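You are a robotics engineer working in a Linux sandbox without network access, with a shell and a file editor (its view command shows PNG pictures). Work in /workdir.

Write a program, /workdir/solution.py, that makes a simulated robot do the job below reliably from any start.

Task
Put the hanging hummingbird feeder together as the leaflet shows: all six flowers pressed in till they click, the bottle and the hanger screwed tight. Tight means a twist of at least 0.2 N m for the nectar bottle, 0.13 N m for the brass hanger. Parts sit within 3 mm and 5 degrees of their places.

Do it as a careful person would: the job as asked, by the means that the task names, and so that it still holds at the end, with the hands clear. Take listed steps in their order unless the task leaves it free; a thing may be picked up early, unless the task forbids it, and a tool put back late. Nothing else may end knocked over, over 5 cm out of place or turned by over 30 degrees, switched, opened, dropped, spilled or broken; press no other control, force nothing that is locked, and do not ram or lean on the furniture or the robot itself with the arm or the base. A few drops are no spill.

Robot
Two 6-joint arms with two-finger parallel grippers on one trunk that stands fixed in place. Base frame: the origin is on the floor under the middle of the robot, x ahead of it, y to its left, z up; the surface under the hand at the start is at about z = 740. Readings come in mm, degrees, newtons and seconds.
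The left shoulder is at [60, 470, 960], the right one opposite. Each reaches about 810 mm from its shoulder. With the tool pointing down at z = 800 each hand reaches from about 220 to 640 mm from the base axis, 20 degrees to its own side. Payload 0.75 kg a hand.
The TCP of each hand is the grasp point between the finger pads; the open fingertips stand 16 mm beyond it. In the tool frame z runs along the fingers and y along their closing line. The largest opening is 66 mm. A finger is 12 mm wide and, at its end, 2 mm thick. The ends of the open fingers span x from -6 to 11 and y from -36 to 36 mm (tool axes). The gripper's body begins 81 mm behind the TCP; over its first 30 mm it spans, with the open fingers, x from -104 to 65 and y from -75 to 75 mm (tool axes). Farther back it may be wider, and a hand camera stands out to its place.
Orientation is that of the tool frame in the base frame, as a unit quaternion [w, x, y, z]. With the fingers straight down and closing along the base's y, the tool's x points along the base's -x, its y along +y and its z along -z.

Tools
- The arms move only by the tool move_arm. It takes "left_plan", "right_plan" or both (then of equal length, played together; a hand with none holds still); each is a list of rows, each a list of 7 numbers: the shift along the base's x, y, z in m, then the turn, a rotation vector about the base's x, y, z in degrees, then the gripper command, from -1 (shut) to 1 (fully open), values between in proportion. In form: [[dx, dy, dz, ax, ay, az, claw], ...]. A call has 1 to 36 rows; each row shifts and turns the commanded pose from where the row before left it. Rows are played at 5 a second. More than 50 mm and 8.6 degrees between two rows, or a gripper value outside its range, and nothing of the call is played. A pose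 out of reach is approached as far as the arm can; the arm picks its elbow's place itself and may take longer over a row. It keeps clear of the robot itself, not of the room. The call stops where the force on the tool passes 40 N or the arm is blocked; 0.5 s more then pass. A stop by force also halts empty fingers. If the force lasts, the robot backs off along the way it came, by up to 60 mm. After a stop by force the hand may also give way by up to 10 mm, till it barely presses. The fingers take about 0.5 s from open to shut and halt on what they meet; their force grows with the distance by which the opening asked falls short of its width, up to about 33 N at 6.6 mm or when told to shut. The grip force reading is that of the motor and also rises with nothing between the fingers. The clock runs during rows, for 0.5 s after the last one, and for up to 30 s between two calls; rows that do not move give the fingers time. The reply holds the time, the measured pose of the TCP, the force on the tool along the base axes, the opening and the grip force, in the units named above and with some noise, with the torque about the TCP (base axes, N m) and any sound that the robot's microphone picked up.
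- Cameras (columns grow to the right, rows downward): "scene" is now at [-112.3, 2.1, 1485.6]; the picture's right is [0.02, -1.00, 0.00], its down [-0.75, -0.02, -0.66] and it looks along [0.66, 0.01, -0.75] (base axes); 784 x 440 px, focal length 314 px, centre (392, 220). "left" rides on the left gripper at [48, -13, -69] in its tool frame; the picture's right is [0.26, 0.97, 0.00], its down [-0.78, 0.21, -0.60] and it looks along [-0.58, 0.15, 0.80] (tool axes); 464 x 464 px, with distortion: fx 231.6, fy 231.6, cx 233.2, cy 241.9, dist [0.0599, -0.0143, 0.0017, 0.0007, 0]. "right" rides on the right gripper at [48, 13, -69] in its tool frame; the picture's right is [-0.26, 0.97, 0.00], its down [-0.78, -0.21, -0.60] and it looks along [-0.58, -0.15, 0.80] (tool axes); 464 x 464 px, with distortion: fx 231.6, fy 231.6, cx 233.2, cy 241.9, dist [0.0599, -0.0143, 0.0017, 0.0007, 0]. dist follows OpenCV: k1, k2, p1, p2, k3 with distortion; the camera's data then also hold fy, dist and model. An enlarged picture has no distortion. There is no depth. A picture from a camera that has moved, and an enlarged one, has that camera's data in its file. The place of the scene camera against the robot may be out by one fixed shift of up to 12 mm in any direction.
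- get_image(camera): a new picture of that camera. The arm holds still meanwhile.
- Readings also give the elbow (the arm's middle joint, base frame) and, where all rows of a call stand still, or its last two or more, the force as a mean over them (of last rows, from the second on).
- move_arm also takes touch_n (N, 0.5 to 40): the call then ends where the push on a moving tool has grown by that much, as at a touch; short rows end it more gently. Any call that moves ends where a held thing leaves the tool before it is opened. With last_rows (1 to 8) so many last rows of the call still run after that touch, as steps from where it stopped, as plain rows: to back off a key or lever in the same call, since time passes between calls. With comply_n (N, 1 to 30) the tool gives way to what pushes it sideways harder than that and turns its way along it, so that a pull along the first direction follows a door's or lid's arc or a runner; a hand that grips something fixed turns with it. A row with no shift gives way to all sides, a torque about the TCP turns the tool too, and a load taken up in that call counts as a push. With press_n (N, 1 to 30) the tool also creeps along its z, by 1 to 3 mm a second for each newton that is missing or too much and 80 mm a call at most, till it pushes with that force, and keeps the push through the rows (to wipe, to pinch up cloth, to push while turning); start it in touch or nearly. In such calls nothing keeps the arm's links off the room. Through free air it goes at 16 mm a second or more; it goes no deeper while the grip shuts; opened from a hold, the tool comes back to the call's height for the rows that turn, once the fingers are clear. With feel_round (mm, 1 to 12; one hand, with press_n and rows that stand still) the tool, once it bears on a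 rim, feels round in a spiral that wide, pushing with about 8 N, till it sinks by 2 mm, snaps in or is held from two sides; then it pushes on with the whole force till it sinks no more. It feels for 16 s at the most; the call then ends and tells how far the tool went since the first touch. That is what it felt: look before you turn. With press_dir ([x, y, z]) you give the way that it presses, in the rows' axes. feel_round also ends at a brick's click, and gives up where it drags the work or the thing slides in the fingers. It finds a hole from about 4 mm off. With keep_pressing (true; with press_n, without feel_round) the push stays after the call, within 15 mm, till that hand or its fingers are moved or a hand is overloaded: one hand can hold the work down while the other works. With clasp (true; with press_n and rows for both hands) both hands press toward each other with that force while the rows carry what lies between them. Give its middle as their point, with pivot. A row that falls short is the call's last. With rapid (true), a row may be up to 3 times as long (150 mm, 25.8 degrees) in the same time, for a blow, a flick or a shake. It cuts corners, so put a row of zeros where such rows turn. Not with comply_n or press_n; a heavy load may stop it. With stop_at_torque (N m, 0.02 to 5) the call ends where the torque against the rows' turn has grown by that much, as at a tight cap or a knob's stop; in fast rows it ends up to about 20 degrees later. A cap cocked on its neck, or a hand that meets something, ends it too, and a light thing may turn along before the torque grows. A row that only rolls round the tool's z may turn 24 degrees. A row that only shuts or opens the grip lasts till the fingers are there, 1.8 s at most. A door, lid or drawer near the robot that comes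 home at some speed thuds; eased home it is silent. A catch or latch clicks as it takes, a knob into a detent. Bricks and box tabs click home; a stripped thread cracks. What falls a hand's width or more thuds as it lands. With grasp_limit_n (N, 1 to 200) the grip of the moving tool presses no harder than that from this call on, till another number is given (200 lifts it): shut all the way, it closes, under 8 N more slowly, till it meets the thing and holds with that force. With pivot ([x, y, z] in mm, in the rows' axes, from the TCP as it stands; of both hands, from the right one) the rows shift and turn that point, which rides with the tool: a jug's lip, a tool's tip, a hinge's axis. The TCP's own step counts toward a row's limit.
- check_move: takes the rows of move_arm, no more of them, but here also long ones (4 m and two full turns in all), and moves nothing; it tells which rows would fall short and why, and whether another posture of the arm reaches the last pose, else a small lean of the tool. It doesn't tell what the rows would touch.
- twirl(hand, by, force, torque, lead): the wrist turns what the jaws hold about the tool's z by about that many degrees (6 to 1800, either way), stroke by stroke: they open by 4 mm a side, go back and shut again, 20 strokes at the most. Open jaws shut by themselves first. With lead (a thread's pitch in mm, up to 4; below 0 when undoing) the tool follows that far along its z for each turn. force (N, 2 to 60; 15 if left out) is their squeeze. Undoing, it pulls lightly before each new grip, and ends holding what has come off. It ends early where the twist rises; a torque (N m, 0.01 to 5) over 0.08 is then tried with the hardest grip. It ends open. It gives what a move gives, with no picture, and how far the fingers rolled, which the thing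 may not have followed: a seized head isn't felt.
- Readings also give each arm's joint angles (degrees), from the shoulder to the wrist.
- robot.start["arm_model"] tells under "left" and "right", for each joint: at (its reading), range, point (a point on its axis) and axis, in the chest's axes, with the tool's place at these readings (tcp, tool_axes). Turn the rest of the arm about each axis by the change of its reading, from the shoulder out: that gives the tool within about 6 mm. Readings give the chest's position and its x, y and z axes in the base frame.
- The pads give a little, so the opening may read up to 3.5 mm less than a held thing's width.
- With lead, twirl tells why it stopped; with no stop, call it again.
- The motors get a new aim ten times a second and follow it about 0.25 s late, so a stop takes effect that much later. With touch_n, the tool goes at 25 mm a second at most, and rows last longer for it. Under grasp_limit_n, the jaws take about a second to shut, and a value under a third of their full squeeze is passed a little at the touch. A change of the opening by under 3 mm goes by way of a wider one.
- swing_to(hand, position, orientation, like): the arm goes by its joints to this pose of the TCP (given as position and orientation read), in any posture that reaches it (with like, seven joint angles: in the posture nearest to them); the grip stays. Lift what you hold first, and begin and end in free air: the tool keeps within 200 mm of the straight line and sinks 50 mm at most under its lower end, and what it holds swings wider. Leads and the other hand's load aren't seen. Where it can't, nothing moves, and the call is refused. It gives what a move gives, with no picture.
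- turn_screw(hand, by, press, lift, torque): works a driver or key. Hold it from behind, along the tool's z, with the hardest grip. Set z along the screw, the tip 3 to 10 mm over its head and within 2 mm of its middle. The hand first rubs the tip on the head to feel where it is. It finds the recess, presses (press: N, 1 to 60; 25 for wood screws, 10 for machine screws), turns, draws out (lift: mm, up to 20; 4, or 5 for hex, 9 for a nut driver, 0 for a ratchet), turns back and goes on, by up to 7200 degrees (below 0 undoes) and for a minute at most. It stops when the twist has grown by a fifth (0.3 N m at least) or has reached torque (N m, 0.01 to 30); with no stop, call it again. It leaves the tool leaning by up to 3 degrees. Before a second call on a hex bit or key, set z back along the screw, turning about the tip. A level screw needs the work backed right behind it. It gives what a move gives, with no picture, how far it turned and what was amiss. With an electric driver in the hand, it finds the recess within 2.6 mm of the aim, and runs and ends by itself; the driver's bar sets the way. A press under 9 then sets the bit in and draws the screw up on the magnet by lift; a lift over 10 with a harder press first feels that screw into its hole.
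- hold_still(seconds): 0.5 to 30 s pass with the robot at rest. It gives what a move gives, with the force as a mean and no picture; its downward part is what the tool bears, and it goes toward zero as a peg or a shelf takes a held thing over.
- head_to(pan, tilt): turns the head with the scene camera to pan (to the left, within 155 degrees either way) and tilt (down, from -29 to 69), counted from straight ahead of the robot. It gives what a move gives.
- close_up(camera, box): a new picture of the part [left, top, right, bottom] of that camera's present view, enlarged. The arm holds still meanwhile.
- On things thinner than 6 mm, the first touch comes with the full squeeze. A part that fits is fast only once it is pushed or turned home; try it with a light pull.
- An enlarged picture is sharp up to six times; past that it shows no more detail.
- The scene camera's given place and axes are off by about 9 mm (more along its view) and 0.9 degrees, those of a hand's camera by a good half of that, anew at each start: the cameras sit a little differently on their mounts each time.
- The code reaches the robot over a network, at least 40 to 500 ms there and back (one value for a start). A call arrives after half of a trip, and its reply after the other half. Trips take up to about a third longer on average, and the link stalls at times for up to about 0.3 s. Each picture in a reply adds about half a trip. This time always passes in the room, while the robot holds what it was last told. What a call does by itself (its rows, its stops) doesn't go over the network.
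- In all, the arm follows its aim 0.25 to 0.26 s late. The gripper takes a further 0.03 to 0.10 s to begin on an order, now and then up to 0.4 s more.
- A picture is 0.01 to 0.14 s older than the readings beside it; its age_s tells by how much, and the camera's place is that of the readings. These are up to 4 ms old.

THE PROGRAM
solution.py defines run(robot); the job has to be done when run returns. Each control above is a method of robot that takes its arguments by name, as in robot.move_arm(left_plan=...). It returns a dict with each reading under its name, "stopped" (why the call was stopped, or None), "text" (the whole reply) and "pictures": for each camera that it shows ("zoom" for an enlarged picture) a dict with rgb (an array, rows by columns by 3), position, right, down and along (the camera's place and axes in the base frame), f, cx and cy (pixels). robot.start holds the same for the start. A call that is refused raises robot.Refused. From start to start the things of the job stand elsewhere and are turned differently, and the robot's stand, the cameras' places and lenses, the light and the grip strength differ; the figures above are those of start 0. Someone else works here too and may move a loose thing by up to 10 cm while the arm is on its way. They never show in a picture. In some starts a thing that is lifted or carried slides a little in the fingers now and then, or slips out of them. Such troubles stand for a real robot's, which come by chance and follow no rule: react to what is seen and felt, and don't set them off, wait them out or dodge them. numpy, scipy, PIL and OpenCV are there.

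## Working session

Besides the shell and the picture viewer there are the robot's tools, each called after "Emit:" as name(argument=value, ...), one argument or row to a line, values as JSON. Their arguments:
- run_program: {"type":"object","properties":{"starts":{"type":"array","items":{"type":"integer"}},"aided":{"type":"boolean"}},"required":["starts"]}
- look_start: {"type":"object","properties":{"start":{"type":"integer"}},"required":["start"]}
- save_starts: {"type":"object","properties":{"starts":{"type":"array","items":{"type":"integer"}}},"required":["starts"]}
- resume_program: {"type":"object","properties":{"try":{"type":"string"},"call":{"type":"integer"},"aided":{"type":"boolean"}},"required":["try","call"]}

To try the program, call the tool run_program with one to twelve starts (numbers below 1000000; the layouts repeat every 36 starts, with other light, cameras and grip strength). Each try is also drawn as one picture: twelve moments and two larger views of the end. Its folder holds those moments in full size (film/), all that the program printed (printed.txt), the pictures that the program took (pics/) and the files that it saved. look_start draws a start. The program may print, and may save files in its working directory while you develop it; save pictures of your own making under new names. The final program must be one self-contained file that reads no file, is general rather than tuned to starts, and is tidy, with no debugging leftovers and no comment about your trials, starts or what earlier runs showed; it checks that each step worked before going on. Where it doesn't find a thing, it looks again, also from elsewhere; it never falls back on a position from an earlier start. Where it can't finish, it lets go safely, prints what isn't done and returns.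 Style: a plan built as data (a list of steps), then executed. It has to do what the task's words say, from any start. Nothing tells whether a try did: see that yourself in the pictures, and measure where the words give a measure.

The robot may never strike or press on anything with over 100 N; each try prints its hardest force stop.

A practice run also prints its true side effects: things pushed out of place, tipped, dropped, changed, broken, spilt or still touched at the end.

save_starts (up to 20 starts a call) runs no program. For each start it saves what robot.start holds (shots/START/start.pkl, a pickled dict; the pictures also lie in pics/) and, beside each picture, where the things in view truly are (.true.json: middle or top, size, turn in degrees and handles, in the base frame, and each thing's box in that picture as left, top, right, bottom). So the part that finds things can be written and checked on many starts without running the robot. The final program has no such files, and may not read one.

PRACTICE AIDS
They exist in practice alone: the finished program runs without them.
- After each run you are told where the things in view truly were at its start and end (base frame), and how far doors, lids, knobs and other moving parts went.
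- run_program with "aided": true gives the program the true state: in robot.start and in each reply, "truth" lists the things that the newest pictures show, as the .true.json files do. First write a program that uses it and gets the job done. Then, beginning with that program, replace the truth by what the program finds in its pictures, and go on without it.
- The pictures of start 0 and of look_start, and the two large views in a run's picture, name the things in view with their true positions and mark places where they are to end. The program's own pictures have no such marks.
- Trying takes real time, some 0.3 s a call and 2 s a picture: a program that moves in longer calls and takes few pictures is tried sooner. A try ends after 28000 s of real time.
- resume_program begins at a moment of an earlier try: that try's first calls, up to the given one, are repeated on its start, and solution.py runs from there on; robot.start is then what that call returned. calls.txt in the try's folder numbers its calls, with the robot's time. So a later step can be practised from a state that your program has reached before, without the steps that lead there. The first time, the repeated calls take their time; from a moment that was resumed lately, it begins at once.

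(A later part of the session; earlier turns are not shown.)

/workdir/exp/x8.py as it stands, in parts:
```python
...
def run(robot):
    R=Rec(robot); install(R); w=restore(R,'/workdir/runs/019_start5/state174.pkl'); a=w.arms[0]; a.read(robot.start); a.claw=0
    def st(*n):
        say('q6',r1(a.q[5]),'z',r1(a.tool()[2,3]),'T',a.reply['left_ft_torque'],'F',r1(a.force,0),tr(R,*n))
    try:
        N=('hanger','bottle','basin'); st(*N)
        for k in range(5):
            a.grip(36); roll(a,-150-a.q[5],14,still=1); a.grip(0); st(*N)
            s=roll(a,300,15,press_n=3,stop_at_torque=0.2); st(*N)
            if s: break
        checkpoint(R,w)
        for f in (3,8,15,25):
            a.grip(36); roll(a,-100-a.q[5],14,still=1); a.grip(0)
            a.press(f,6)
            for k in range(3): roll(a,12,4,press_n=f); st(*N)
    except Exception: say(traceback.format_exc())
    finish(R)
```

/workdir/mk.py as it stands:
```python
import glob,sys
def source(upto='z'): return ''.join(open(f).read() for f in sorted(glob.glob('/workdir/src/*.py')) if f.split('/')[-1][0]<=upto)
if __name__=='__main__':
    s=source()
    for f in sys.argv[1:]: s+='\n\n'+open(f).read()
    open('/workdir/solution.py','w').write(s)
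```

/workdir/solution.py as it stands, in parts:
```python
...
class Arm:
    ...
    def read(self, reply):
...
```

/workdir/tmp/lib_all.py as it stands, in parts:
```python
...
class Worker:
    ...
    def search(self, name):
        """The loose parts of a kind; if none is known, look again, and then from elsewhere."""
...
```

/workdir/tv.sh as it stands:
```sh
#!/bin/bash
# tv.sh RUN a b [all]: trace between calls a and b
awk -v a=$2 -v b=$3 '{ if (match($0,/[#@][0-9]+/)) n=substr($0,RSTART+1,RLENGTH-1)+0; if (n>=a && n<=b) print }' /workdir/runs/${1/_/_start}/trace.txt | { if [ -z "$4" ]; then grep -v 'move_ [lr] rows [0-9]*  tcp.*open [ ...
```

View /workdir/tmp/m.png

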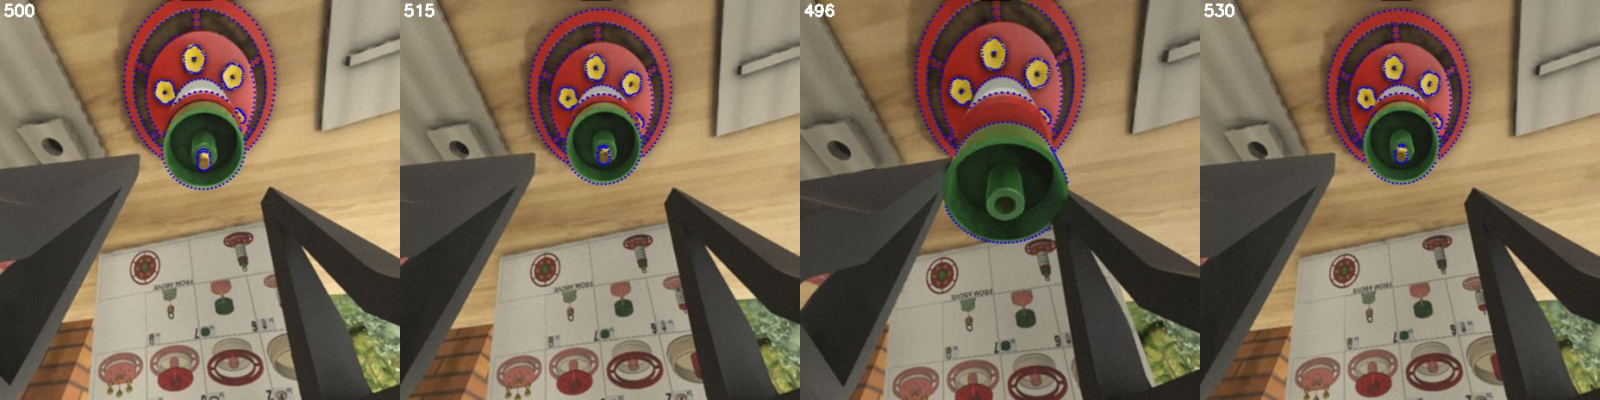

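```bash
cd /workdir && cat t4.py | head -30; W=170 ./tv.sh 030_14 286 298 all | grep -v '^rin\|^cov' | cut -c1-230; grep '^pick flower' runs/030_start14/trace.txt | head -9 | cut -c1-60; cat > exp/pull.py <<'EOF'
def run(robot):
    def show(r):
        t=r.get('truth'); t=(t['things'] if isinstance(t,dict) else t) or []
        print([l for l in r['text'].split('\n') if not l.startswith(('left_','right_','left j','right j','chest','head','truth'))],r.get('heard'),[(x['name'],x['centre']) for x in t if 'cover' in x['name'] or 'flower' in x['name'] and x['centre'][2]>770])
    show(robot.start)
    show(robot.get_image(camera='left'))
    show(robot.move_arm(left_plan=[[0,0,.004,0,0,0,-1]]*5+[[0,0,0,0,0,0,-1]]*2))
    show(robot.get_image(camera='left'))
EOF
cp exp/pull.py solution.py
```

```text
from dv import *
import time,lib_all
class Fake:
    def __init__(s,L): s.start=L[0][2]
def truth(L):
    T={}
    for n,k,r in L:
        for t in r.get('truth',[]) if not isinstance(r.get('truth'),dict) else r['truth']['things']: T[t['name'],tuple(t['centre'])]=t
    return list(T.values())
def errs(W,T):
    o=[]
    for p in W.parts:
        t=min((t for t in T if p.name in t['name']),key=lambda t:norm(p.middle()-t['centre']))
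        o.append(f"{p.name[:3]} {np.round(p.middle()-t['centre']).astype(int).tolist()} {tilt_of(p.frame()):.0f}/{t['tilt']}".replace(', ',','))
    return ' | '.join(o)
if __name__=='__main__':
  ims=[]
  for s in map(int,sys.argv[1:]):
    L=log_of('009',s); T=truth(L); W=World(Fake(L)); t0=time.time()
    Q=[]; ad=W.adopt
    def adopt(view,name,rest,fit):
        r=ad(view,name,rest,fit)
        if r: Q.append(f'{name[:3]} {fit.support:.2f}*{view.match(KINDS[name].shape,fit.frame,0,W.things(view,W.parts[-1]))[1]:.2f}')
        return r
    W.adopt=adopt
    v=W.develop(mosaic009(s),'scene'); W.find_boards(v); t1=time.time(); W.detect(v)
    print(s,W.gains['scene'],[(np.round(b.top[:3,3]).tolist(),round(heading(b.top[:3,0]))) for b in W.slabs[::3]],len(W.slabs),'t',round(t1-t0,1),round(time.time()-t1,1),W.missing()); print(*Q)
    ims.append(cv2.resize(overlay(v,W.things(v))[100:750,300:1900],None,fx=.6,fy=.6,interpolation=cv2.INTER_AREA))
    t0=time.time()
    for n,k,r in L:
look#286 l RIN BOT FLO*
bot [6.4,1.1,-2.3] tilt 0.2/0 | flo [6.4,0.9,0] tilt 0.6/0
hover flower @286
#287 l rows 20 tcp [421.3,200.5,814.9] F [2,-2,-2] T -0.01 open 20.8 
look#288 l RIN FLO* FLO
#289 l rows 3 tcp [427.1,198.4,812.7] F [2,-3,-1] T -0.00 open 20.8 
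#290 l rows 3 tcp [428.6,197.2,812.3] F [2,-1,-2] T -0.03 open 20.8 
look#291 l RIN FLO* FLO
#292 l rows 3 tcp [427.8,198.1,806.9] F [5,-3,-1] T -0.02 open 20.8 
#293 l rows 3 tcp [427.1,197.4,806.1] F [3,-3,-2] T 0.02 open 20.8 
look#294 l RIN FLO* FLO
#295 l rows 16 {p: 10, feel: 3} tcp [432.4,192.9,798.3] F [4,-0,14] T 0.02 open 20.8 the left went: [1.6, -0.7, -0.3]
#296 l rows 4 {p: 1} tcp [429.6,192.7,798.3] F [4,-3,2] T -0.00 open 20.8 
look#297 l RIN COV FLO* flo
height 8.7 entry 10.5 true r37z785t4
#298 l rows 3 tcp [424.6,192.7,808.2] F [1,0,-2] T 0.00 open 20.8 
hover flower @298
= TROUBLE @298 in hover: the flower cannot be brought to its place as it is held
recover @298
let_go @298
put_away flower @298
pick flower left spin 252 slant 0 cost 13 @98 cpu 64
pick flower right spin 300 slant 34 cost 18 @131 cpu 76
pick flower left spin 84 slant -24 cost 13 @156 cpu 94
pick flower left spin 48 slant 0 cost 1 @193 cpu 127
pick flower left spin 156 slant -24 cost 19 @222 cpu 141
pick flower right spin 12 slant 24 cost 8 @254 cpu 153
pick flower left spin 192 slant -24 cost 15 @274 cpu 170
pick flower left spin 192 slant 0 cost 1 @323 cpu 187
pick flower right spin 168 slant -180 cost 19 @351 cpu 206
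```

Emit:
resume_program(
  try="030_start17",
  call=126,
  aided=true,
)

```text
start 17: the program ran to its end; ended at 312 s after 3 calls; force stops 0; side effects: feeder flower is still touched; picture: runs/031_start17/film.png
truly, at the start (base frame, mm): feeder basin middle [591.0, 186.0, 764.0], turned 140.0 degrees; perch ring middle [471.0, 444.0, 763.0], turned -96.0 degrees; feeder cover middle [404.0, -55.0, 758.0], turned -90.0 degrees; ant moat middle [319.0, 112.0, 753.0], turned 78.0 degrees; feeder flower middle [606.0, -55.0, 749.0], turned -28.0 degrees; feeder flower middle [370.0, -246.0, 749.0], turned -85.0 degrees; feeder flower middle [316.0, -188.0, 749.0], turned -167.0 degrees; feeder flower middle [621.0, -121.0, 749.0], turned 103.0 degrees; feeder flower middle [580.0, -204.0, 758.0], turned -144.0 degrees; feeder flower middle [554.0, 20.0, 749.0], turned 65.0 degrees; nectar bottle middle [410.0, 69.0, 821.0], turned -112.0 degrees; brass hanger middle [466.0, -270.0, 761.0], turned 82.0 degrees; right feeder parts board middle [460.0, -105.0, 752.0], turned -90.0 degrees; left feeder parts board middle [471.0, 444.0, 749.0], turned -96.0 degrees
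truly, at the end (base frame, mm): feeder basin middle [482.0, 216.0, 764.0], turned -154.0 degrees; perch ring middle [482.0, 216.0, 756.0], turned -122.0 degrees; feeder cover middle [481.0, 217.0, 783.0], turned -59.0 degrees; ant moat middle [319.0, 112.0, 753.0], turned 78.0 degrees; feeder flower middle [606.0, -55.0, 749.0], turned -28.0 degrees; feeder flower middle [370.0, -246.0, 749.0], turned -85.0 degrees; feeder flower middle [316.0, -188.0, 749.0], turned -167.0 degrees; feeder flower middle [621.0, -121.0, 749.0], turned 103.0 degrees; feeder flower middle [580.0, -204.0, 758.0], turned -144.0 degrees; feeder flower middle [458.0, 255.0, 783.0], turned -113.0 degrees; nectar bottle middle [410.0, 69.0, 821.0], turned -112.0 degrees; brass hanger middle [466.0, -270.0, 761.0], turned 82.0 degrees; left feeder parts board middle [471.0, 444.0, 749.0], turned -96.0 degrees; right feeder parts board middle [460.0, -105.0, 752.0], turned -90.0 degrees; feeder leaflet middle [871.0, 107.0, 873.0], turned -96.0 degrees
['time: 308.2', 'the left tool went since the first touch: [-0.4, 0.1, -0.7]', 'stopped in row 12 (left hand): it sank and bears again, or is held from two sides; the commanded pose is now the measured one'] None [('feeder cover', [483.0, 215.0, 781.0]), ('feeder flower', [461.0, 253.0, 776.0])]
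['taken'] None [('feeder cover', [483.0, 215.0, 781.0]), ('feeder flower', [461.0, 253.0, 776.0])]
['time: 311.0'] None [('feeder cover', [481.0, 217.0, 783.0]), ('feeder flower', [458.0, 255.0, 783.0])]
['taken'] None [('feeder cover', [481.0, 217.0, 783.0]), ('feeder flower', [458.0, 255.0, 783.0])]
```

```bash
cd /workdir && sed -i 's/^    show(robot.start)$/    pass/' exp/pull.py && python3 - <<'EOF'
s=open('/workdir/exp/pull.py').read()
s=s[:s.index("    show(robot.get_image")]+'''    for k in range(3):
        r=robot.move_arm(left_plan=[[0,0,.004,0,0,0,-1]]*4+[[0,0,0,0,0,0,-1]]*2); print(r['left_position'],r['left_force'],r.get('heard'),r['stopped'])
        show(robot.get_image(camera='left'))
'''
open('/workdir/solution.py','w').write(s)
EOF
```

```text
(no output)
```

Emit:
resume_program(
  try="030_start17",
  call=126,
  aided=true,
)

```text
start 17: the program ran to its end; ended at 316 s after 6 calls; force stops 0; side effects: feeder flower is still touched; picture: runs/032_start17/film.png
truly, at the start (base frame, mm): feeder basin middle [591.0, 186.0, 764.0], turned 140.0 degrees; perch ring middle [471.0, 444.0, 763.0], turned -96.0 degrees; feeder cover middle [404.0, -55.0, 758.0], turned -90.0 degrees; ant moat middle [319.0, 112.0, 753.0], turned 78.0 degrees; feeder flower middle [606.0, -55.0, 749.0], turned -28.0 degrees; feeder flower middle [370.0, -246.0, 749.0], turned -85.0 degrees; feeder flower middle [316.0, -188.0, 749.0], turned -167.0 degrees; feeder flower middle [621.0, -121.0, 749.0], turned 103.0 degrees; feeder flower middle [580.0, -204.0, 758.0], turned -144.0 degrees; feeder flower middle [554.0, 20.0, 749.0], turned 65.0 degrees; nectar bottle middle [410.0, 69.0, 821.0], turned -112.0 degrees; brass hanger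 middle [466.0, -270.0, 761.0], turned 82.0 degrees; right feeder parts board middle [460.0, -105.0, 752.0], turned -90.0 degrees; left feeder parts board middle [471.0, 444.0, 749.0], turned -96.0 degrees
truly, at the end (base frame, mm): feeder basin middle [482.0, 216.0, 764.0], turned -154.0 degrees; perch ring middle [483.0, 216.0, 756.0], turned -122.0 degrees; feeder cover middle [482.0, 217.0, 781.0], turned -58.0 degrees; ant moat middle [319.0, 112.0, 753.0], turned 78.0 degrees; feeder flower middle [606.0, -55.0, 749.0], turned -28.0 degrees; feeder flower middle [370.0, -246.0, 749.0], turned -85.0 degrees; feeder flower middle [316.0, -188.0, 749.0], turned -167.0 degrees; feeder flower middle [621.0, -121.0, 749.0], turned 103.0 degrees; feeder flower middle [580.0, -204.0, 758.0], turned -144.0 degrees; feeder flower middle [457.0, 254.0, 810.0], turned -113.0 degrees; nectar bottle middle [410.0, 69.0, 821.0], turned -112.0 degrees; brass hanger middle [466.0, -270.0, 761.0], turned 82.0 degrees; left feeder parts board middle [471.0, 444.0, 749.0], turned -96.0 degrees; right feeder parts board middle [460.0, -105.0, 752.0], turned -90.0 degrees; feeder leaflet middle [871.0, 107.0, 873.0], turned -96.0 degrees
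[459.9, 248.5, 793.8] [2.8, -3.4, -2.7] None None
['taken'] None [('feeder cover', [482.0, 216.0, 781.0]), ('feeder flower', [459.0, 254.0, 779.0])]
[459.1, 248.3, 808.5] [1.0, -2.1, -2.1] None None
['taken'] None [('feeder cover', [482.0, 216.0, 788.0]), ('feeder flower', [458.0, 254.0, 794.0])]
[458.8, 248.8, 824.3] [-0.8, 0.2, -1.9] None None
['taken'] None [('feeder cover', [482.0, 217.0, 781.0]), ('feeder flower', [457.0, 254.0, 810.0])]
```

```bash
cd /workdir && python3 - <<'EOF'
import glob,re,collections
C=collections.Counter()
for d in sorted(glob.glob('runs/02[4-9]_*')+glob.glob('runs/030_*')):
    try: T=open(d+'/trace.txt').read().split('\n')
    except: continue
    for i,l in enumerate(T):
        if "'press_n': 10, 'feel_round': 3" in l:
            snap='snap' in l; m=re.search(r'went: (\[.*?\])',l); why=re.search(r'stopped in row \d+: (.{0,22})',l)
            C[snap,why and why.group(1)]+=1
            if not snap:
                h=[x.strip() for x in T[i:i+6] if 'height' in x]; pk=[x for x in T[i:i+18] if x.startswith('poke')]
                print(d[5:],l.split()[0],re.search(r'F (\S+)',l).group(1),m and m.group(1),why and why.group(1),h[:1],'poke' if pk else '', 'SNAP' if pk and any('snap' in x for x in T[i:i+22]) else '')
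print(C)
EOF
grep -h "'feel_round': 3}" runs/030_start17/trace.txt | cut -c50-260 | head -7
cat > solution.py <<'EOF'
def run(robot):
    def show(r):
        t=r.get('truth'); t=(t['things'] if isinstance(t,dict) else t) or []
        print([(x['name'],x['centre'],x['tilt']) for x in t if 'cover' in x['name'] or 'flower' in x['name'] and x['centre'][2]>770])
    def mv(rows,**k):
        r=robot.move_arm(left_plan=rows,**k); print(r['left_position'],r['left_force'],r['left_opening'],r.get('heard'),r['stopped']); return r
    print(robot.start['left_position'])
    mv([[-.0005,0,-.005,0,0,0,0]]*5+[[0,0,0,0,0,0,0]]*2)
    mv([[0,0,0,0,0,0,-1]]*2)
    show(robot.get_image(camera='left'))
    for k in range(3):
        mv([[0,0,.004,0,0,0,-1]]*4+[[0,0,0,0,0,0,-1]]*2)
        show(robot.get_image(camera='left'))
EOF
```

```text
026_start15 #115 [4.0,3.0,14.0] [2.5, 0.6, -0.2] None ['height 3.4 entry 10.5 true r43z779t3'] poke SNAP
026_start8 #154 [2.0,3.0,14.0] [-4.2, 3.1, -0.1] None ['height 2.3 entry 10.5 true r46z777t1'] poke SNAP
026_start8 #189 [-8.0,-13.0,10.0] [0.9, 1.8, -0.1] None ['height 2.8 entry 10.5 true r42z778t1'] poke SNAP
028_start0 #216 [5.0,-2.0,12.0] [2.3, -1.7, -1.4] None ['height 7.6 entry 10.5 true r44z784t47']  
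028_start0 #227 [6.0,-3.0,10.0] [0.4, -0.1, -0.7] None ['height 6.4 entry 10.5 true r41z783t50'] poke 
028_start2 #286 [-4.0,-2.0,4.0] [-2.4, 1.1, -1.5] None ['height 5.7 entry 10.5 true r43z784t47'] poke SNAP
028_start3 #178 [0.0,-3.0,12.0] [-1.5, 0.1, -4.2] None ['height 4.3 entry 10.5 true r43z779t1'] poke SNAP
028_start4 #226 [-4.0,1.0,9.0] [0.1, 6.7, -8.1] it sank and bears agai ['height -0.0 entry 10.5 true r45z776t3'] poke SNAP
028_start8 #104 [2.0,-2.0,8.0] [-3.2, 1.9, -0.4] None ['height 4.4 entry 10.5 true r43z779t3'] poke SNAP
028_start8 #260 [5.0,6.0,8.0] [-3.9, -1.1, -0.2] None ['height 2.5 entry 10.5 true r47z777t1'] poke SNAP
028_start8 #294 [-2.0,-3.0,5.0] [0.7, 0.9, -0.1] it sank and bears agai ['height 2.2 entry 10.5 true r43z777t2'] poke SNAP
028_start9 #293 [3.0,6.0,10.0] [-5.1, -5.8, -2.9] None ['height 7.4 entry 10.5 true r46z782t3']  
028_start9 #307 [5.0,13.0,8.0] [0.6, -2.1, -0.2] None ['height 6.5 entry 10.5 true r46z781t0'] poke SNAP
029_start2 #342 [-2.0,-0.0,6.0] [-5.7, -0.4, -0.1] None ['height 8.6 entry 10.5 true r41z785t2']  
029_start2 #410 [-3.0,1.0,2.0] [-0.3, 0.3, -0.2] it sank and bears agai ['height -0.1 entry 10.5 true r43z777t1'] poke SNAP
029_start3 #444 [-2.0,0.0,2.0] [-2.9, 6.5, -8.4] it sank and bears agai ['height 1.7 entry 10.5 true r45z776t1'] poke SNAP
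030_start14 #295 [4.0,-0.0,14.0] [1.6, -0.7, -0.3] None ['height 8.7 entry 10.5 true r37z785t4']  
030_start16 #281 [-7.0,4.0,10.0] [2.9, -1.1, -1.9] None ['height 8.3 entry 10.5 true r54z785t3']  
030_start17 #126 [-1.0,0.0,5.0] [-0.4, 0.1, -0.7] it sank and bears agai ['height 0.3 entry 10.5 true r44z776t1'] poke 
030_start17 #290 [0.0,-0.0,6.0] [-7.8, 1.6, -6.9] it sank and bears agai ['height 3.1 entry 10.5 true r44z778t1'] poke SNAP
030_start18 #110 [-0.0,-1.0,5.0] [-0.3, 0.1, -0.7] it sank and bears agai ['height 1.7 entry 10.5 true r43z776t0'] poke SNAP
030_start19 #248 [-1.0,0.0,2.0] [-2.1, 1.2, -0.3] it sank and bears agai ['height 0.6 entry 10.5 true r44z777t1'] poke SNAP
030_start3 #205 [-5.0,1.0,8.0] [0.4, -0.1, -0.2] it sank and bears agai ['height 2.9 entry 10.5 true r45z777t2'] poke SNAP
Counter({(True, 'it sank and bears agai'): 136, (False, None): 14, (False, 'it sank and bears agai'): 9})
d': 3} tcp [506.9,301.4,768.4] F [-1.0,0.0,6.0] T -0.10 open 6.5 the left went: [0.7, -0.6, -15.2] stopped in row 15: it sank and bears again, or is held from two sides
d': 3} tcp [478.5,219.3,796.5] F [-2.0,1.0,7.0] T 0.02 open 45.0 the left went: [-5.3, 2.4, -16.3] stopped in row 36: it sank and bears again, or is held from two sides
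und': 3} tcp [463.0,250.7,790.8] F [-1.0,0.0,5.0] T 0.01 open 20.9 the left went: [-0.4, 0.1, -0.7] stopped in row 12: it sank and bears again, or is held from two sides
und': 3} tcp [440.2,218.6,793.0] F [-0.0,0.0,1.0] T 0.01 open 20.9 the left went: [0.3, -0.3, -0.6] heard: snap stopped in row 12: it sank and bears again, or is held from two sides
und': 3} tcp [461.9,180.4,794.3] F [-2.0,2.0,4.0] T -0.03 open 20.9 the left went: [0.0, -0.1, -0.8] heard: snap stopped in row 10: it sank and bears again, or is held from two sides
und': 3} tcp [501.1,180.2,792.4] F [0.0,-0.0,6.0] T -0.01 open 20.9 the left went: [-7.8, 1.6, -6.9] stopped in row 16: it sank and bears again, or is held from two sides
und': 3} tcp [525.2,216.0,794.3] F [-3.0,2.0,6.0] T 0.01 open 20.9 the left went: [-0.4, 0.1, -0.8] heard: snap stopped in row 11: it sank and bears again, or is held from two sides
```

Emit:
resume_program(
  try="030_start17",
  call=138,
  aided=true,
)

```text
start 17: the program ran to its end; ended at 340 s after 9 calls; force stops 0; side effects: none; picture: runs/033_start17/film.png
truly, at the start (base frame, mm): feeder basin middle [591.0, 186.0, 764.0], turned 140.0 degrees; perch ring middle [471.0, 444.0, 763.0], turned -96.0 degrees; feeder cover middle [404.0, -55.0, 758.0], turned -90.0 degrees; ant moat middle [319.0, 112.0, 753.0], turned 78.0 degrees; feeder flower middle [606.0, -55.0, 749.0], turned -28.0 degrees; feeder flower middle [370.0, -246.0, 749.0], turned -85.0 degrees; feeder flower middle [316.0, -188.0, 749.0], turned -167.0 degrees; feeder flower middle [621.0, -121.0, 749.0], turned 103.0 degrees; feeder flower middle [580.0, -204.0, 758.0], turned -144.0 degrees; feeder flower middle [554.0, 20.0, 749.0], turned 65.0 degrees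; nectar bottle middle [410.0, 69.0, 821.0], turned -112.0 degrees; brass hanger middle [466.0, -270.0, 761.0], turned 82.0 degrees; right feeder parts board middle [460.0, -105.0, 752.0], turned -90.0 degrees; left feeder parts board middle [471.0, 444.0, 749.0], turned -96.0 degrees
truly, at the end (base frame, mm): feeder basin middle [483.0, 215.0, 764.0], turned -155.0 degrees; perch ring middle [483.0, 215.0, 756.0], turned -123.0 degrees; feeder cover middle [483.0, 216.0, 781.0], turned -61.0 degrees; ant moat middle [319.0, 112.0, 753.0], turned 78.0 degrees; feeder flower middle [606.0, -55.0, 749.0], turned -28.0 degrees; feeder flower middle [370.0, -246.0, 749.0], turned -85.0 degrees; feeder flower middle [316.0, -188.0, 749.0], turned -167.0 degrees; feeder flower middle [621.0, -121.0, 749.0], turned 103.0 degrees; feeder flower middle [580.0, -204.0, 758.0], turned -144.0 degrees; feeder flower middle [462.0, 254.0, 776.0], turned -114.0 degrees; nectar bottle middle [410.0, 69.0, 821.0], turned -112.0 degrees; brass hanger middle [466.0, -270.0, 761.0], turned 82.0 degrees; left feeder parts board middle [471.0, 444.0, 749.0], turned -96.0 degrees; right feeder parts board middle [460.0, -105.0, 752.0], turned -90.0 degrees; feeder leaflet middle [871.0, 107.0, 873.0], turned -96.0 degrees
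[465.0, 246.5, 812.4]
[468.5, 244.3, 805.4] [1.3, -1.1, 0.7] 33.1 None None
[468.3, 244.4, 804.1] [2.1, -1.1, 0.4] 0.0 None None
[('feeder cover', [483.0, 216.0, 781.0], 0), ('feeder flower', [462.0, 254.0, 776.0], 0)]
[463.6, 247.2, 806.3] [-1.5, 1.2, -1.9] 0.0 None None
[('feeder cover', [483.0, 216.0, 781.0], 0), ('feeder flower', [462.0, 254.0, 776.0], 0)]
[463.1, 247.4, 819.0] [-0.7, -0.7, -1.8] 0.0 None None
[('feeder cover', [483.0, 216.0, 781.0], 0), ('feeder flower', [462.0, 254.0, 776.0], 0)]
[463.8, 246.8, 835.8] [-0.2, 0.1, -1.2] 0.0 None None
[('feeder cover', [483.0, 216.0, 781.0], 0), ('feeder flower', [462.0, 254.0, 776.0], 0)]
```

```bash
cd /workdir && sed -i 's/mv(\[\[-.0005,0,-.005,0,0,0,0\]\]\*5/mv([[-.001,.0004,-.005,0,0,0,0]]*8/' solution.py
```

```text
(no output)
```

Emit:
resume_program(
  try="030_start17",
  call=138,
  aided=true,
)

```text
start 17: the program ran to its end; ended at 341 s after 9 calls; force stops 0; side effects: feeder flower is still touched; picture: runs/034_start17/film.png
truly, at the start (base frame, mm): feeder basin middle [591.0, 186.0, 764.0], turned 140.0 degrees; perch ring middle [471.0, 444.0, 763.0], turned -96.0 degrees; feeder cover middle [404.0, -55.0, 758.0], turned -90.0 degrees; ant moat middle [319.0, 112.0, 753.0], turned 78.0 degrees; feeder flower middle [606.0, -55.0, 749.0], turned -28.0 degrees; feeder flower middle [370.0, -246.0, 749.0], turned -85.0 degrees; feeder flower middle [316.0, -188.0, 749.0], turned -167.0 degrees; feeder flower middle [621.0, -121.0, 749.0], turned 103.0 degrees; feeder flower middle [580.0, -204.0, 758.0], turned -144.0 degrees; feeder flower middle [554.0, 20.0, 749.0], turned 65.0 degrees; nectar bottle middle [410.0, 69.0, 821.0], turned -112.0 degrees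; brass hanger middle [466.0, -270.0, 761.0], turned 82.0 degrees; right feeder parts board middle [460.0, -105.0, 752.0], turned -90.0 degrees; left feeder parts board middle [471.0, 444.0, 749.0], turned -96.0 degrees
truly, at the end (base frame, mm): feeder basin middle [479.0, 219.0, 764.0], turned -154.0 degrees; perch ring middle [480.0, 219.0, 756.0], turned -122.0 degrees; feeder cover middle [479.0, 220.0, 781.0], turned -57.0 degrees; ant moat middle [319.0, 112.0, 753.0], turned 78.0 degrees; feeder flower middle [606.0, -55.0, 749.0], turned -28.0 degrees; feeder flower middle [370.0, -246.0, 749.0], turned -85.0 degrees; feeder flower middle [316.0, -188.0, 749.0], turned -167.0 degrees; feeder flower middle [621.0, -121.0, 749.0], turned 103.0 degrees; feeder flower middle [580.0, -204.0, 758.0], turned -144.0 degrees; feeder flower middle [455.0, 257.0, 806.0], turned -113.0 degrees; nectar bottle middle [410.0, 69.0, 821.0], turned -112.0 degrees; brass hanger middle [466.0, -270.0, 761.0], turned 82.0 degrees; left feeder parts board middle [471.0, 444.0, 749.0], turned -96.0 degrees; right feeder parts board middle [460.0, -105.0, 752.0], turned -90.0 degrees; feeder leaflet middle [871.0, 107.0, 873.0], turned -96.0 degrees
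[465.0, 246.5, 812.4]
[464.2, 246.6, 792.9] [0.3, -0.5, 1.1] 33.1 None None
[463.6, 246.9, 791.7] [2.5, -1.9, 4.9] 20.9 None None
[('feeder cover', [483.0, 215.0, 781.0], 0), ('feeder flower', [461.0, 254.0, 776.0], 0)]
[459.4, 248.1, 793.9] [2.7, -1.7, -1.8] 20.9 None None
[('feeder cover', [480.0, 218.0, 782.0], 1), ('feeder flower', [457.0, 255.0, 778.0], 1)]
[457.7, 248.6, 804.3] [2.0, -1.0, -2.4] 20.9 pop None
[('feeder cover', [480.0, 219.0, 786.0], 5), ('feeder flower', [455.0, 256.0, 789.0], 2)]
[456.9, 249.2, 821.0] [0.6, -0.2, -2.4] 20.9 None None
[('feeder cover', [479.0, 220.0, 781.0], 0), ('feeder flower', [454.0, 257.0, 806.0], 2)]
```

```bash
cd /workdir && grep -ho 'heard: [a-z, ]*' runs/02[4-9]_*/trace.txt runs/030_*/trace.txt | awk '{print $2}' | sort | uniq -c; ls runs/030_start3/snap* ; cat sn.py
```

```text
      3 pop
    152 snap
runs/030_start3/snap187.gz
runs/030_start3/snap500.gz
runs/030_start3/snap515.gz
runs/030_start3/snap530.gz
runs/030_start3/snap603.gz
runs/030_start3/snap614.gz
runs/030_start3/snap73.gz
runs/030_start3/snap76.gz
# sn.py RUN:n:name[:held] ... : replays a missed look, shows the part's edges
from fitshape import *
def show(v,p,fr,o,size=500):
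    P,n,s=v.outline(p.shape,fr,o); uv=v.project(apply(fr,P)); off,found=v.edges(uv,n,s,2.5) if len(P) else ([],[])
    h=np.clip(v.project(apply(fr,p.shape.hull)),0,464); c=(h.min(0)+h.max(0))/2; r=max(np.ptp(h,axis=0).max()*.6,30); k=size/2/r; o_=c-r
    im=cv2.warpAffine(np.clip(v.rgb,0,255).astype(np.uint8)[:,:,::-1],np.array([[k,0,-o_[0]*k],[0,k,-o_[1]*k]]),(size,size),flags=cv2.INTER_CUBIC)
    for u,f_,d in zip(uv,found,off): cv2.circle(im,tuple(np.round((u-o_)*k).astype(int)),2,(0,255,0) if f_ and abs(d)<1.2 else (0,255,255) if f_ else (255,0,0),-1)
    return im
def pick_part(W,v,name):
    return min((p for p in W.parts if p.name==name),key=lambda p:norm(p.middle()-W.arms[v.camera].tool()[:3,3]))
if __name__=='__main__':
  ims=[]
  for a in sys.argv[1:]:
    r,n,name=a.split(':'); W,v=snap(f"runs/{r.replace('_','_start')}/snap{n}.gz"); p=pick_part(W,v,name); last={}
    bf=W.best_fit
    def best_fit(view,kind,guess,doubt,reach,others):
        f=bf(view,kind,guess,doubt,reach,others)
        if kind is p.kind and norm((W.eye(v)@guess-p.frame())[:3,3])<20:
            g=inv(W.eye(v))@p.frame(); print(a,'sd',np.sqrt(np.diag(doubt)),'reach %.1f'%reach,'guess',difference(g,guess,p.shape.middle)[:3],'fit',difference(g,f.frame,p.shape.middle),'sup %.2f'%f.support,f.seen); last.setdefault('f',f)
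        return f
    W.best_fit=best_fit; s=W.observe(v); print('  ->',s[p],s[p] or W.seek(v,p,(2,5)))
    ims.append(show(v,p,last['f'].frame if last else inv(W.eye(v))@p.frame(),W.things(v,p)))
  cv2.imwrite('tmp/m.png',np.hstack(ims))
```

```bash
cd /workdir && grep -H 'heard: pop' -B3 -A2 runs/02[4-9]_*/trace.txt runs/030_*/trace.txt | grep -v '      [a-z][a-z][a-z] \[' | sed 's/runs.//; s/.trace.txt//' | cut -c1-190; python3 mk.py exp/trace.py exp/full.py && python3 -c "import dv"; python3 sn.py 030_3:500:moat 030_3:515:moat 030_3:530:moat | cut -c1-220
```

```text
024_start1-    #204 move_ l rows 16 {'press_n': 10, 'feel_round': 3} tcp [513.6,309.5,792.3] F [-3.0,0.0,7.0] T 0.00 open 21.1 the left went: [-0.7, -0.4, -6.3] heard: snap stopped in row 13
024_start1-    #205 move_ l rows 4 {'press_n': 1} tcp [513.5,309.5,792.4] F [-1.0,-1.0,3.0] T -0.01 open 21.1 
024_start1-release flower cover @205 cpu 84
024_start1:    #206 move_ l rows 2  tcp [512.5,308.8,792.7] F [-2.0,1.0,0.0] T 0.01 open 32.1 heard: pop
024_start1-    #207 move_ l rows 5  tcp [515.2,310.9,820.3] F [-2.0,0.0,-3.0] T -0.01 open 32.1 
024_start1-confirm flower  left  @207 cpu 84
--
026_start3-  look#168 l RIN FLO FLO FLO*
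026_start3-    #169 move_ l rows 16 {'press_n': 10, 'feel_round': 3} tcp [456.2,282.5,791.6] F [-4.0,2.0,7.0] T 0.02 open 20.8 the left went: [-0.3, 0.2, -6.5] heard: snap stopped in row 13:
026_start3:    #170 move_ l rows 4 {'press_n': 1} tcp [456.1,282.5,791.8] F [0.0,-0.0,4.0] T -0.02 open 21.1 heard: pop
026_start3-release flower cover @170 cpu 88
026_start3-    #171 move_ l rows 2  tcp [456.0,282.9,792.0] F [-0.0,-0.0,0.0] T -0.02 open 31.9 
--
030_start16-    #294 move_ l rows 16 {'press_n': 10, 'feel_round': 3} tcp [511.3,207.3,791.8] F [-1.0,-0.0,5.0] T 0.03 open 21.0 the left went: [-0.2, 0.4, -0.5] heard: snap stopped in row 1
030_start16-    #295 move_ l rows 4 {'press_n': 1} tcp [511.2,207.3,791.9] F [0.0,-1.0,2.0] T -0.00 open 21.0 
030_start16-release flower cover @295 cpu 148
030_start16:    #296 move_ l rows 2  tcp [511.4,207.0,792.1] F [2.0,-1.0,-0.0] T -0.02 open 31.9 heard: pop
030_start16-    #297 move_ l rows 5  tcp [508.8,207.3,820.6] F [0.0,0.0,-2.0] T -0.01 open 31.9 
030_start16-confirm flower  left  @297 cpu 148
030_3:500:moat sd [ 1.96  1.96  3.84  2.92  2.92 21.95] reach 4.4 guess [-0. -0.  0.] fit [-0.02 -0.67 -2.38  0.96 -0.95 -0.01] sup 0.44 37
030_3:500:moat sd [ 3.44  3.44  4.76  7.65  7.65 23.06] reach 4.4 guess [-0. -0.  0.] fit [-0.02 -0.71 -2.42  1.05 -1.22 -0.01] sup 0.47 39
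030_3:500:moat sd [ 7.86  7.86  8.53 19.26 19.26 29.06] reach 4.4 guess [-0. -0.  0.] fit [-0.02 -0.67 -2.37  1.27 -1.2   0.01] sup 0.50 43
  -> False False
030_3:515:moat sd [ 2.56  2.85  2.23  2.52  1.8  21.83] reach 4.4 guess [-0. -0.  0.] fit [ 0.19 -0.85 -2.62 -0.21 -0.31  0.  ] sup 0.49 37
030_3:515:moat sd [ 3.81  4.02  3.58  7.51  7.3  22.95] reach 4.4 guess [-0. -0.  0.] fit [ 0.28 -0.85 -2.46 -0.12 -0.67 -0.02] sup 0.45 38
030_3:515:moat sd [ 8.03  8.13  7.93 19.21 19.12 28.97] reach 4.4 guess [-0. -0.  0.] fit [ 0.25 -0.9  -2.57 -0.17 -0.37 -0.01] sup 0.54 38
  -> False False
030_3:530:moat sd [ 2.56  2.99  2.22  2.28  1.47 21.72] reach 4.4 guess [-0. -0.  0.] fit [-0.06 -0.37 -2.2  -0.01 -1.1   1.71] sup 0.54 37
030_3:530:moat sd [ 3.81  4.11  3.58  7.43  7.22 22.84] reach 4.4 guess [-0. -0.  0.] fit [-0.05 -0.53 -2.46  0.69 -1.48 -0.01] sup 0.52 33
030_3:530:moat sd [ 8.03  8.18  7.92 19.18 19.1  28.88] reach 4.4 guess [-0. -0.  0.] fit [ 0.   -0.54 -2.64 -0.48 -0.5  -0.05] sup 0.57 29
  -> False True
```

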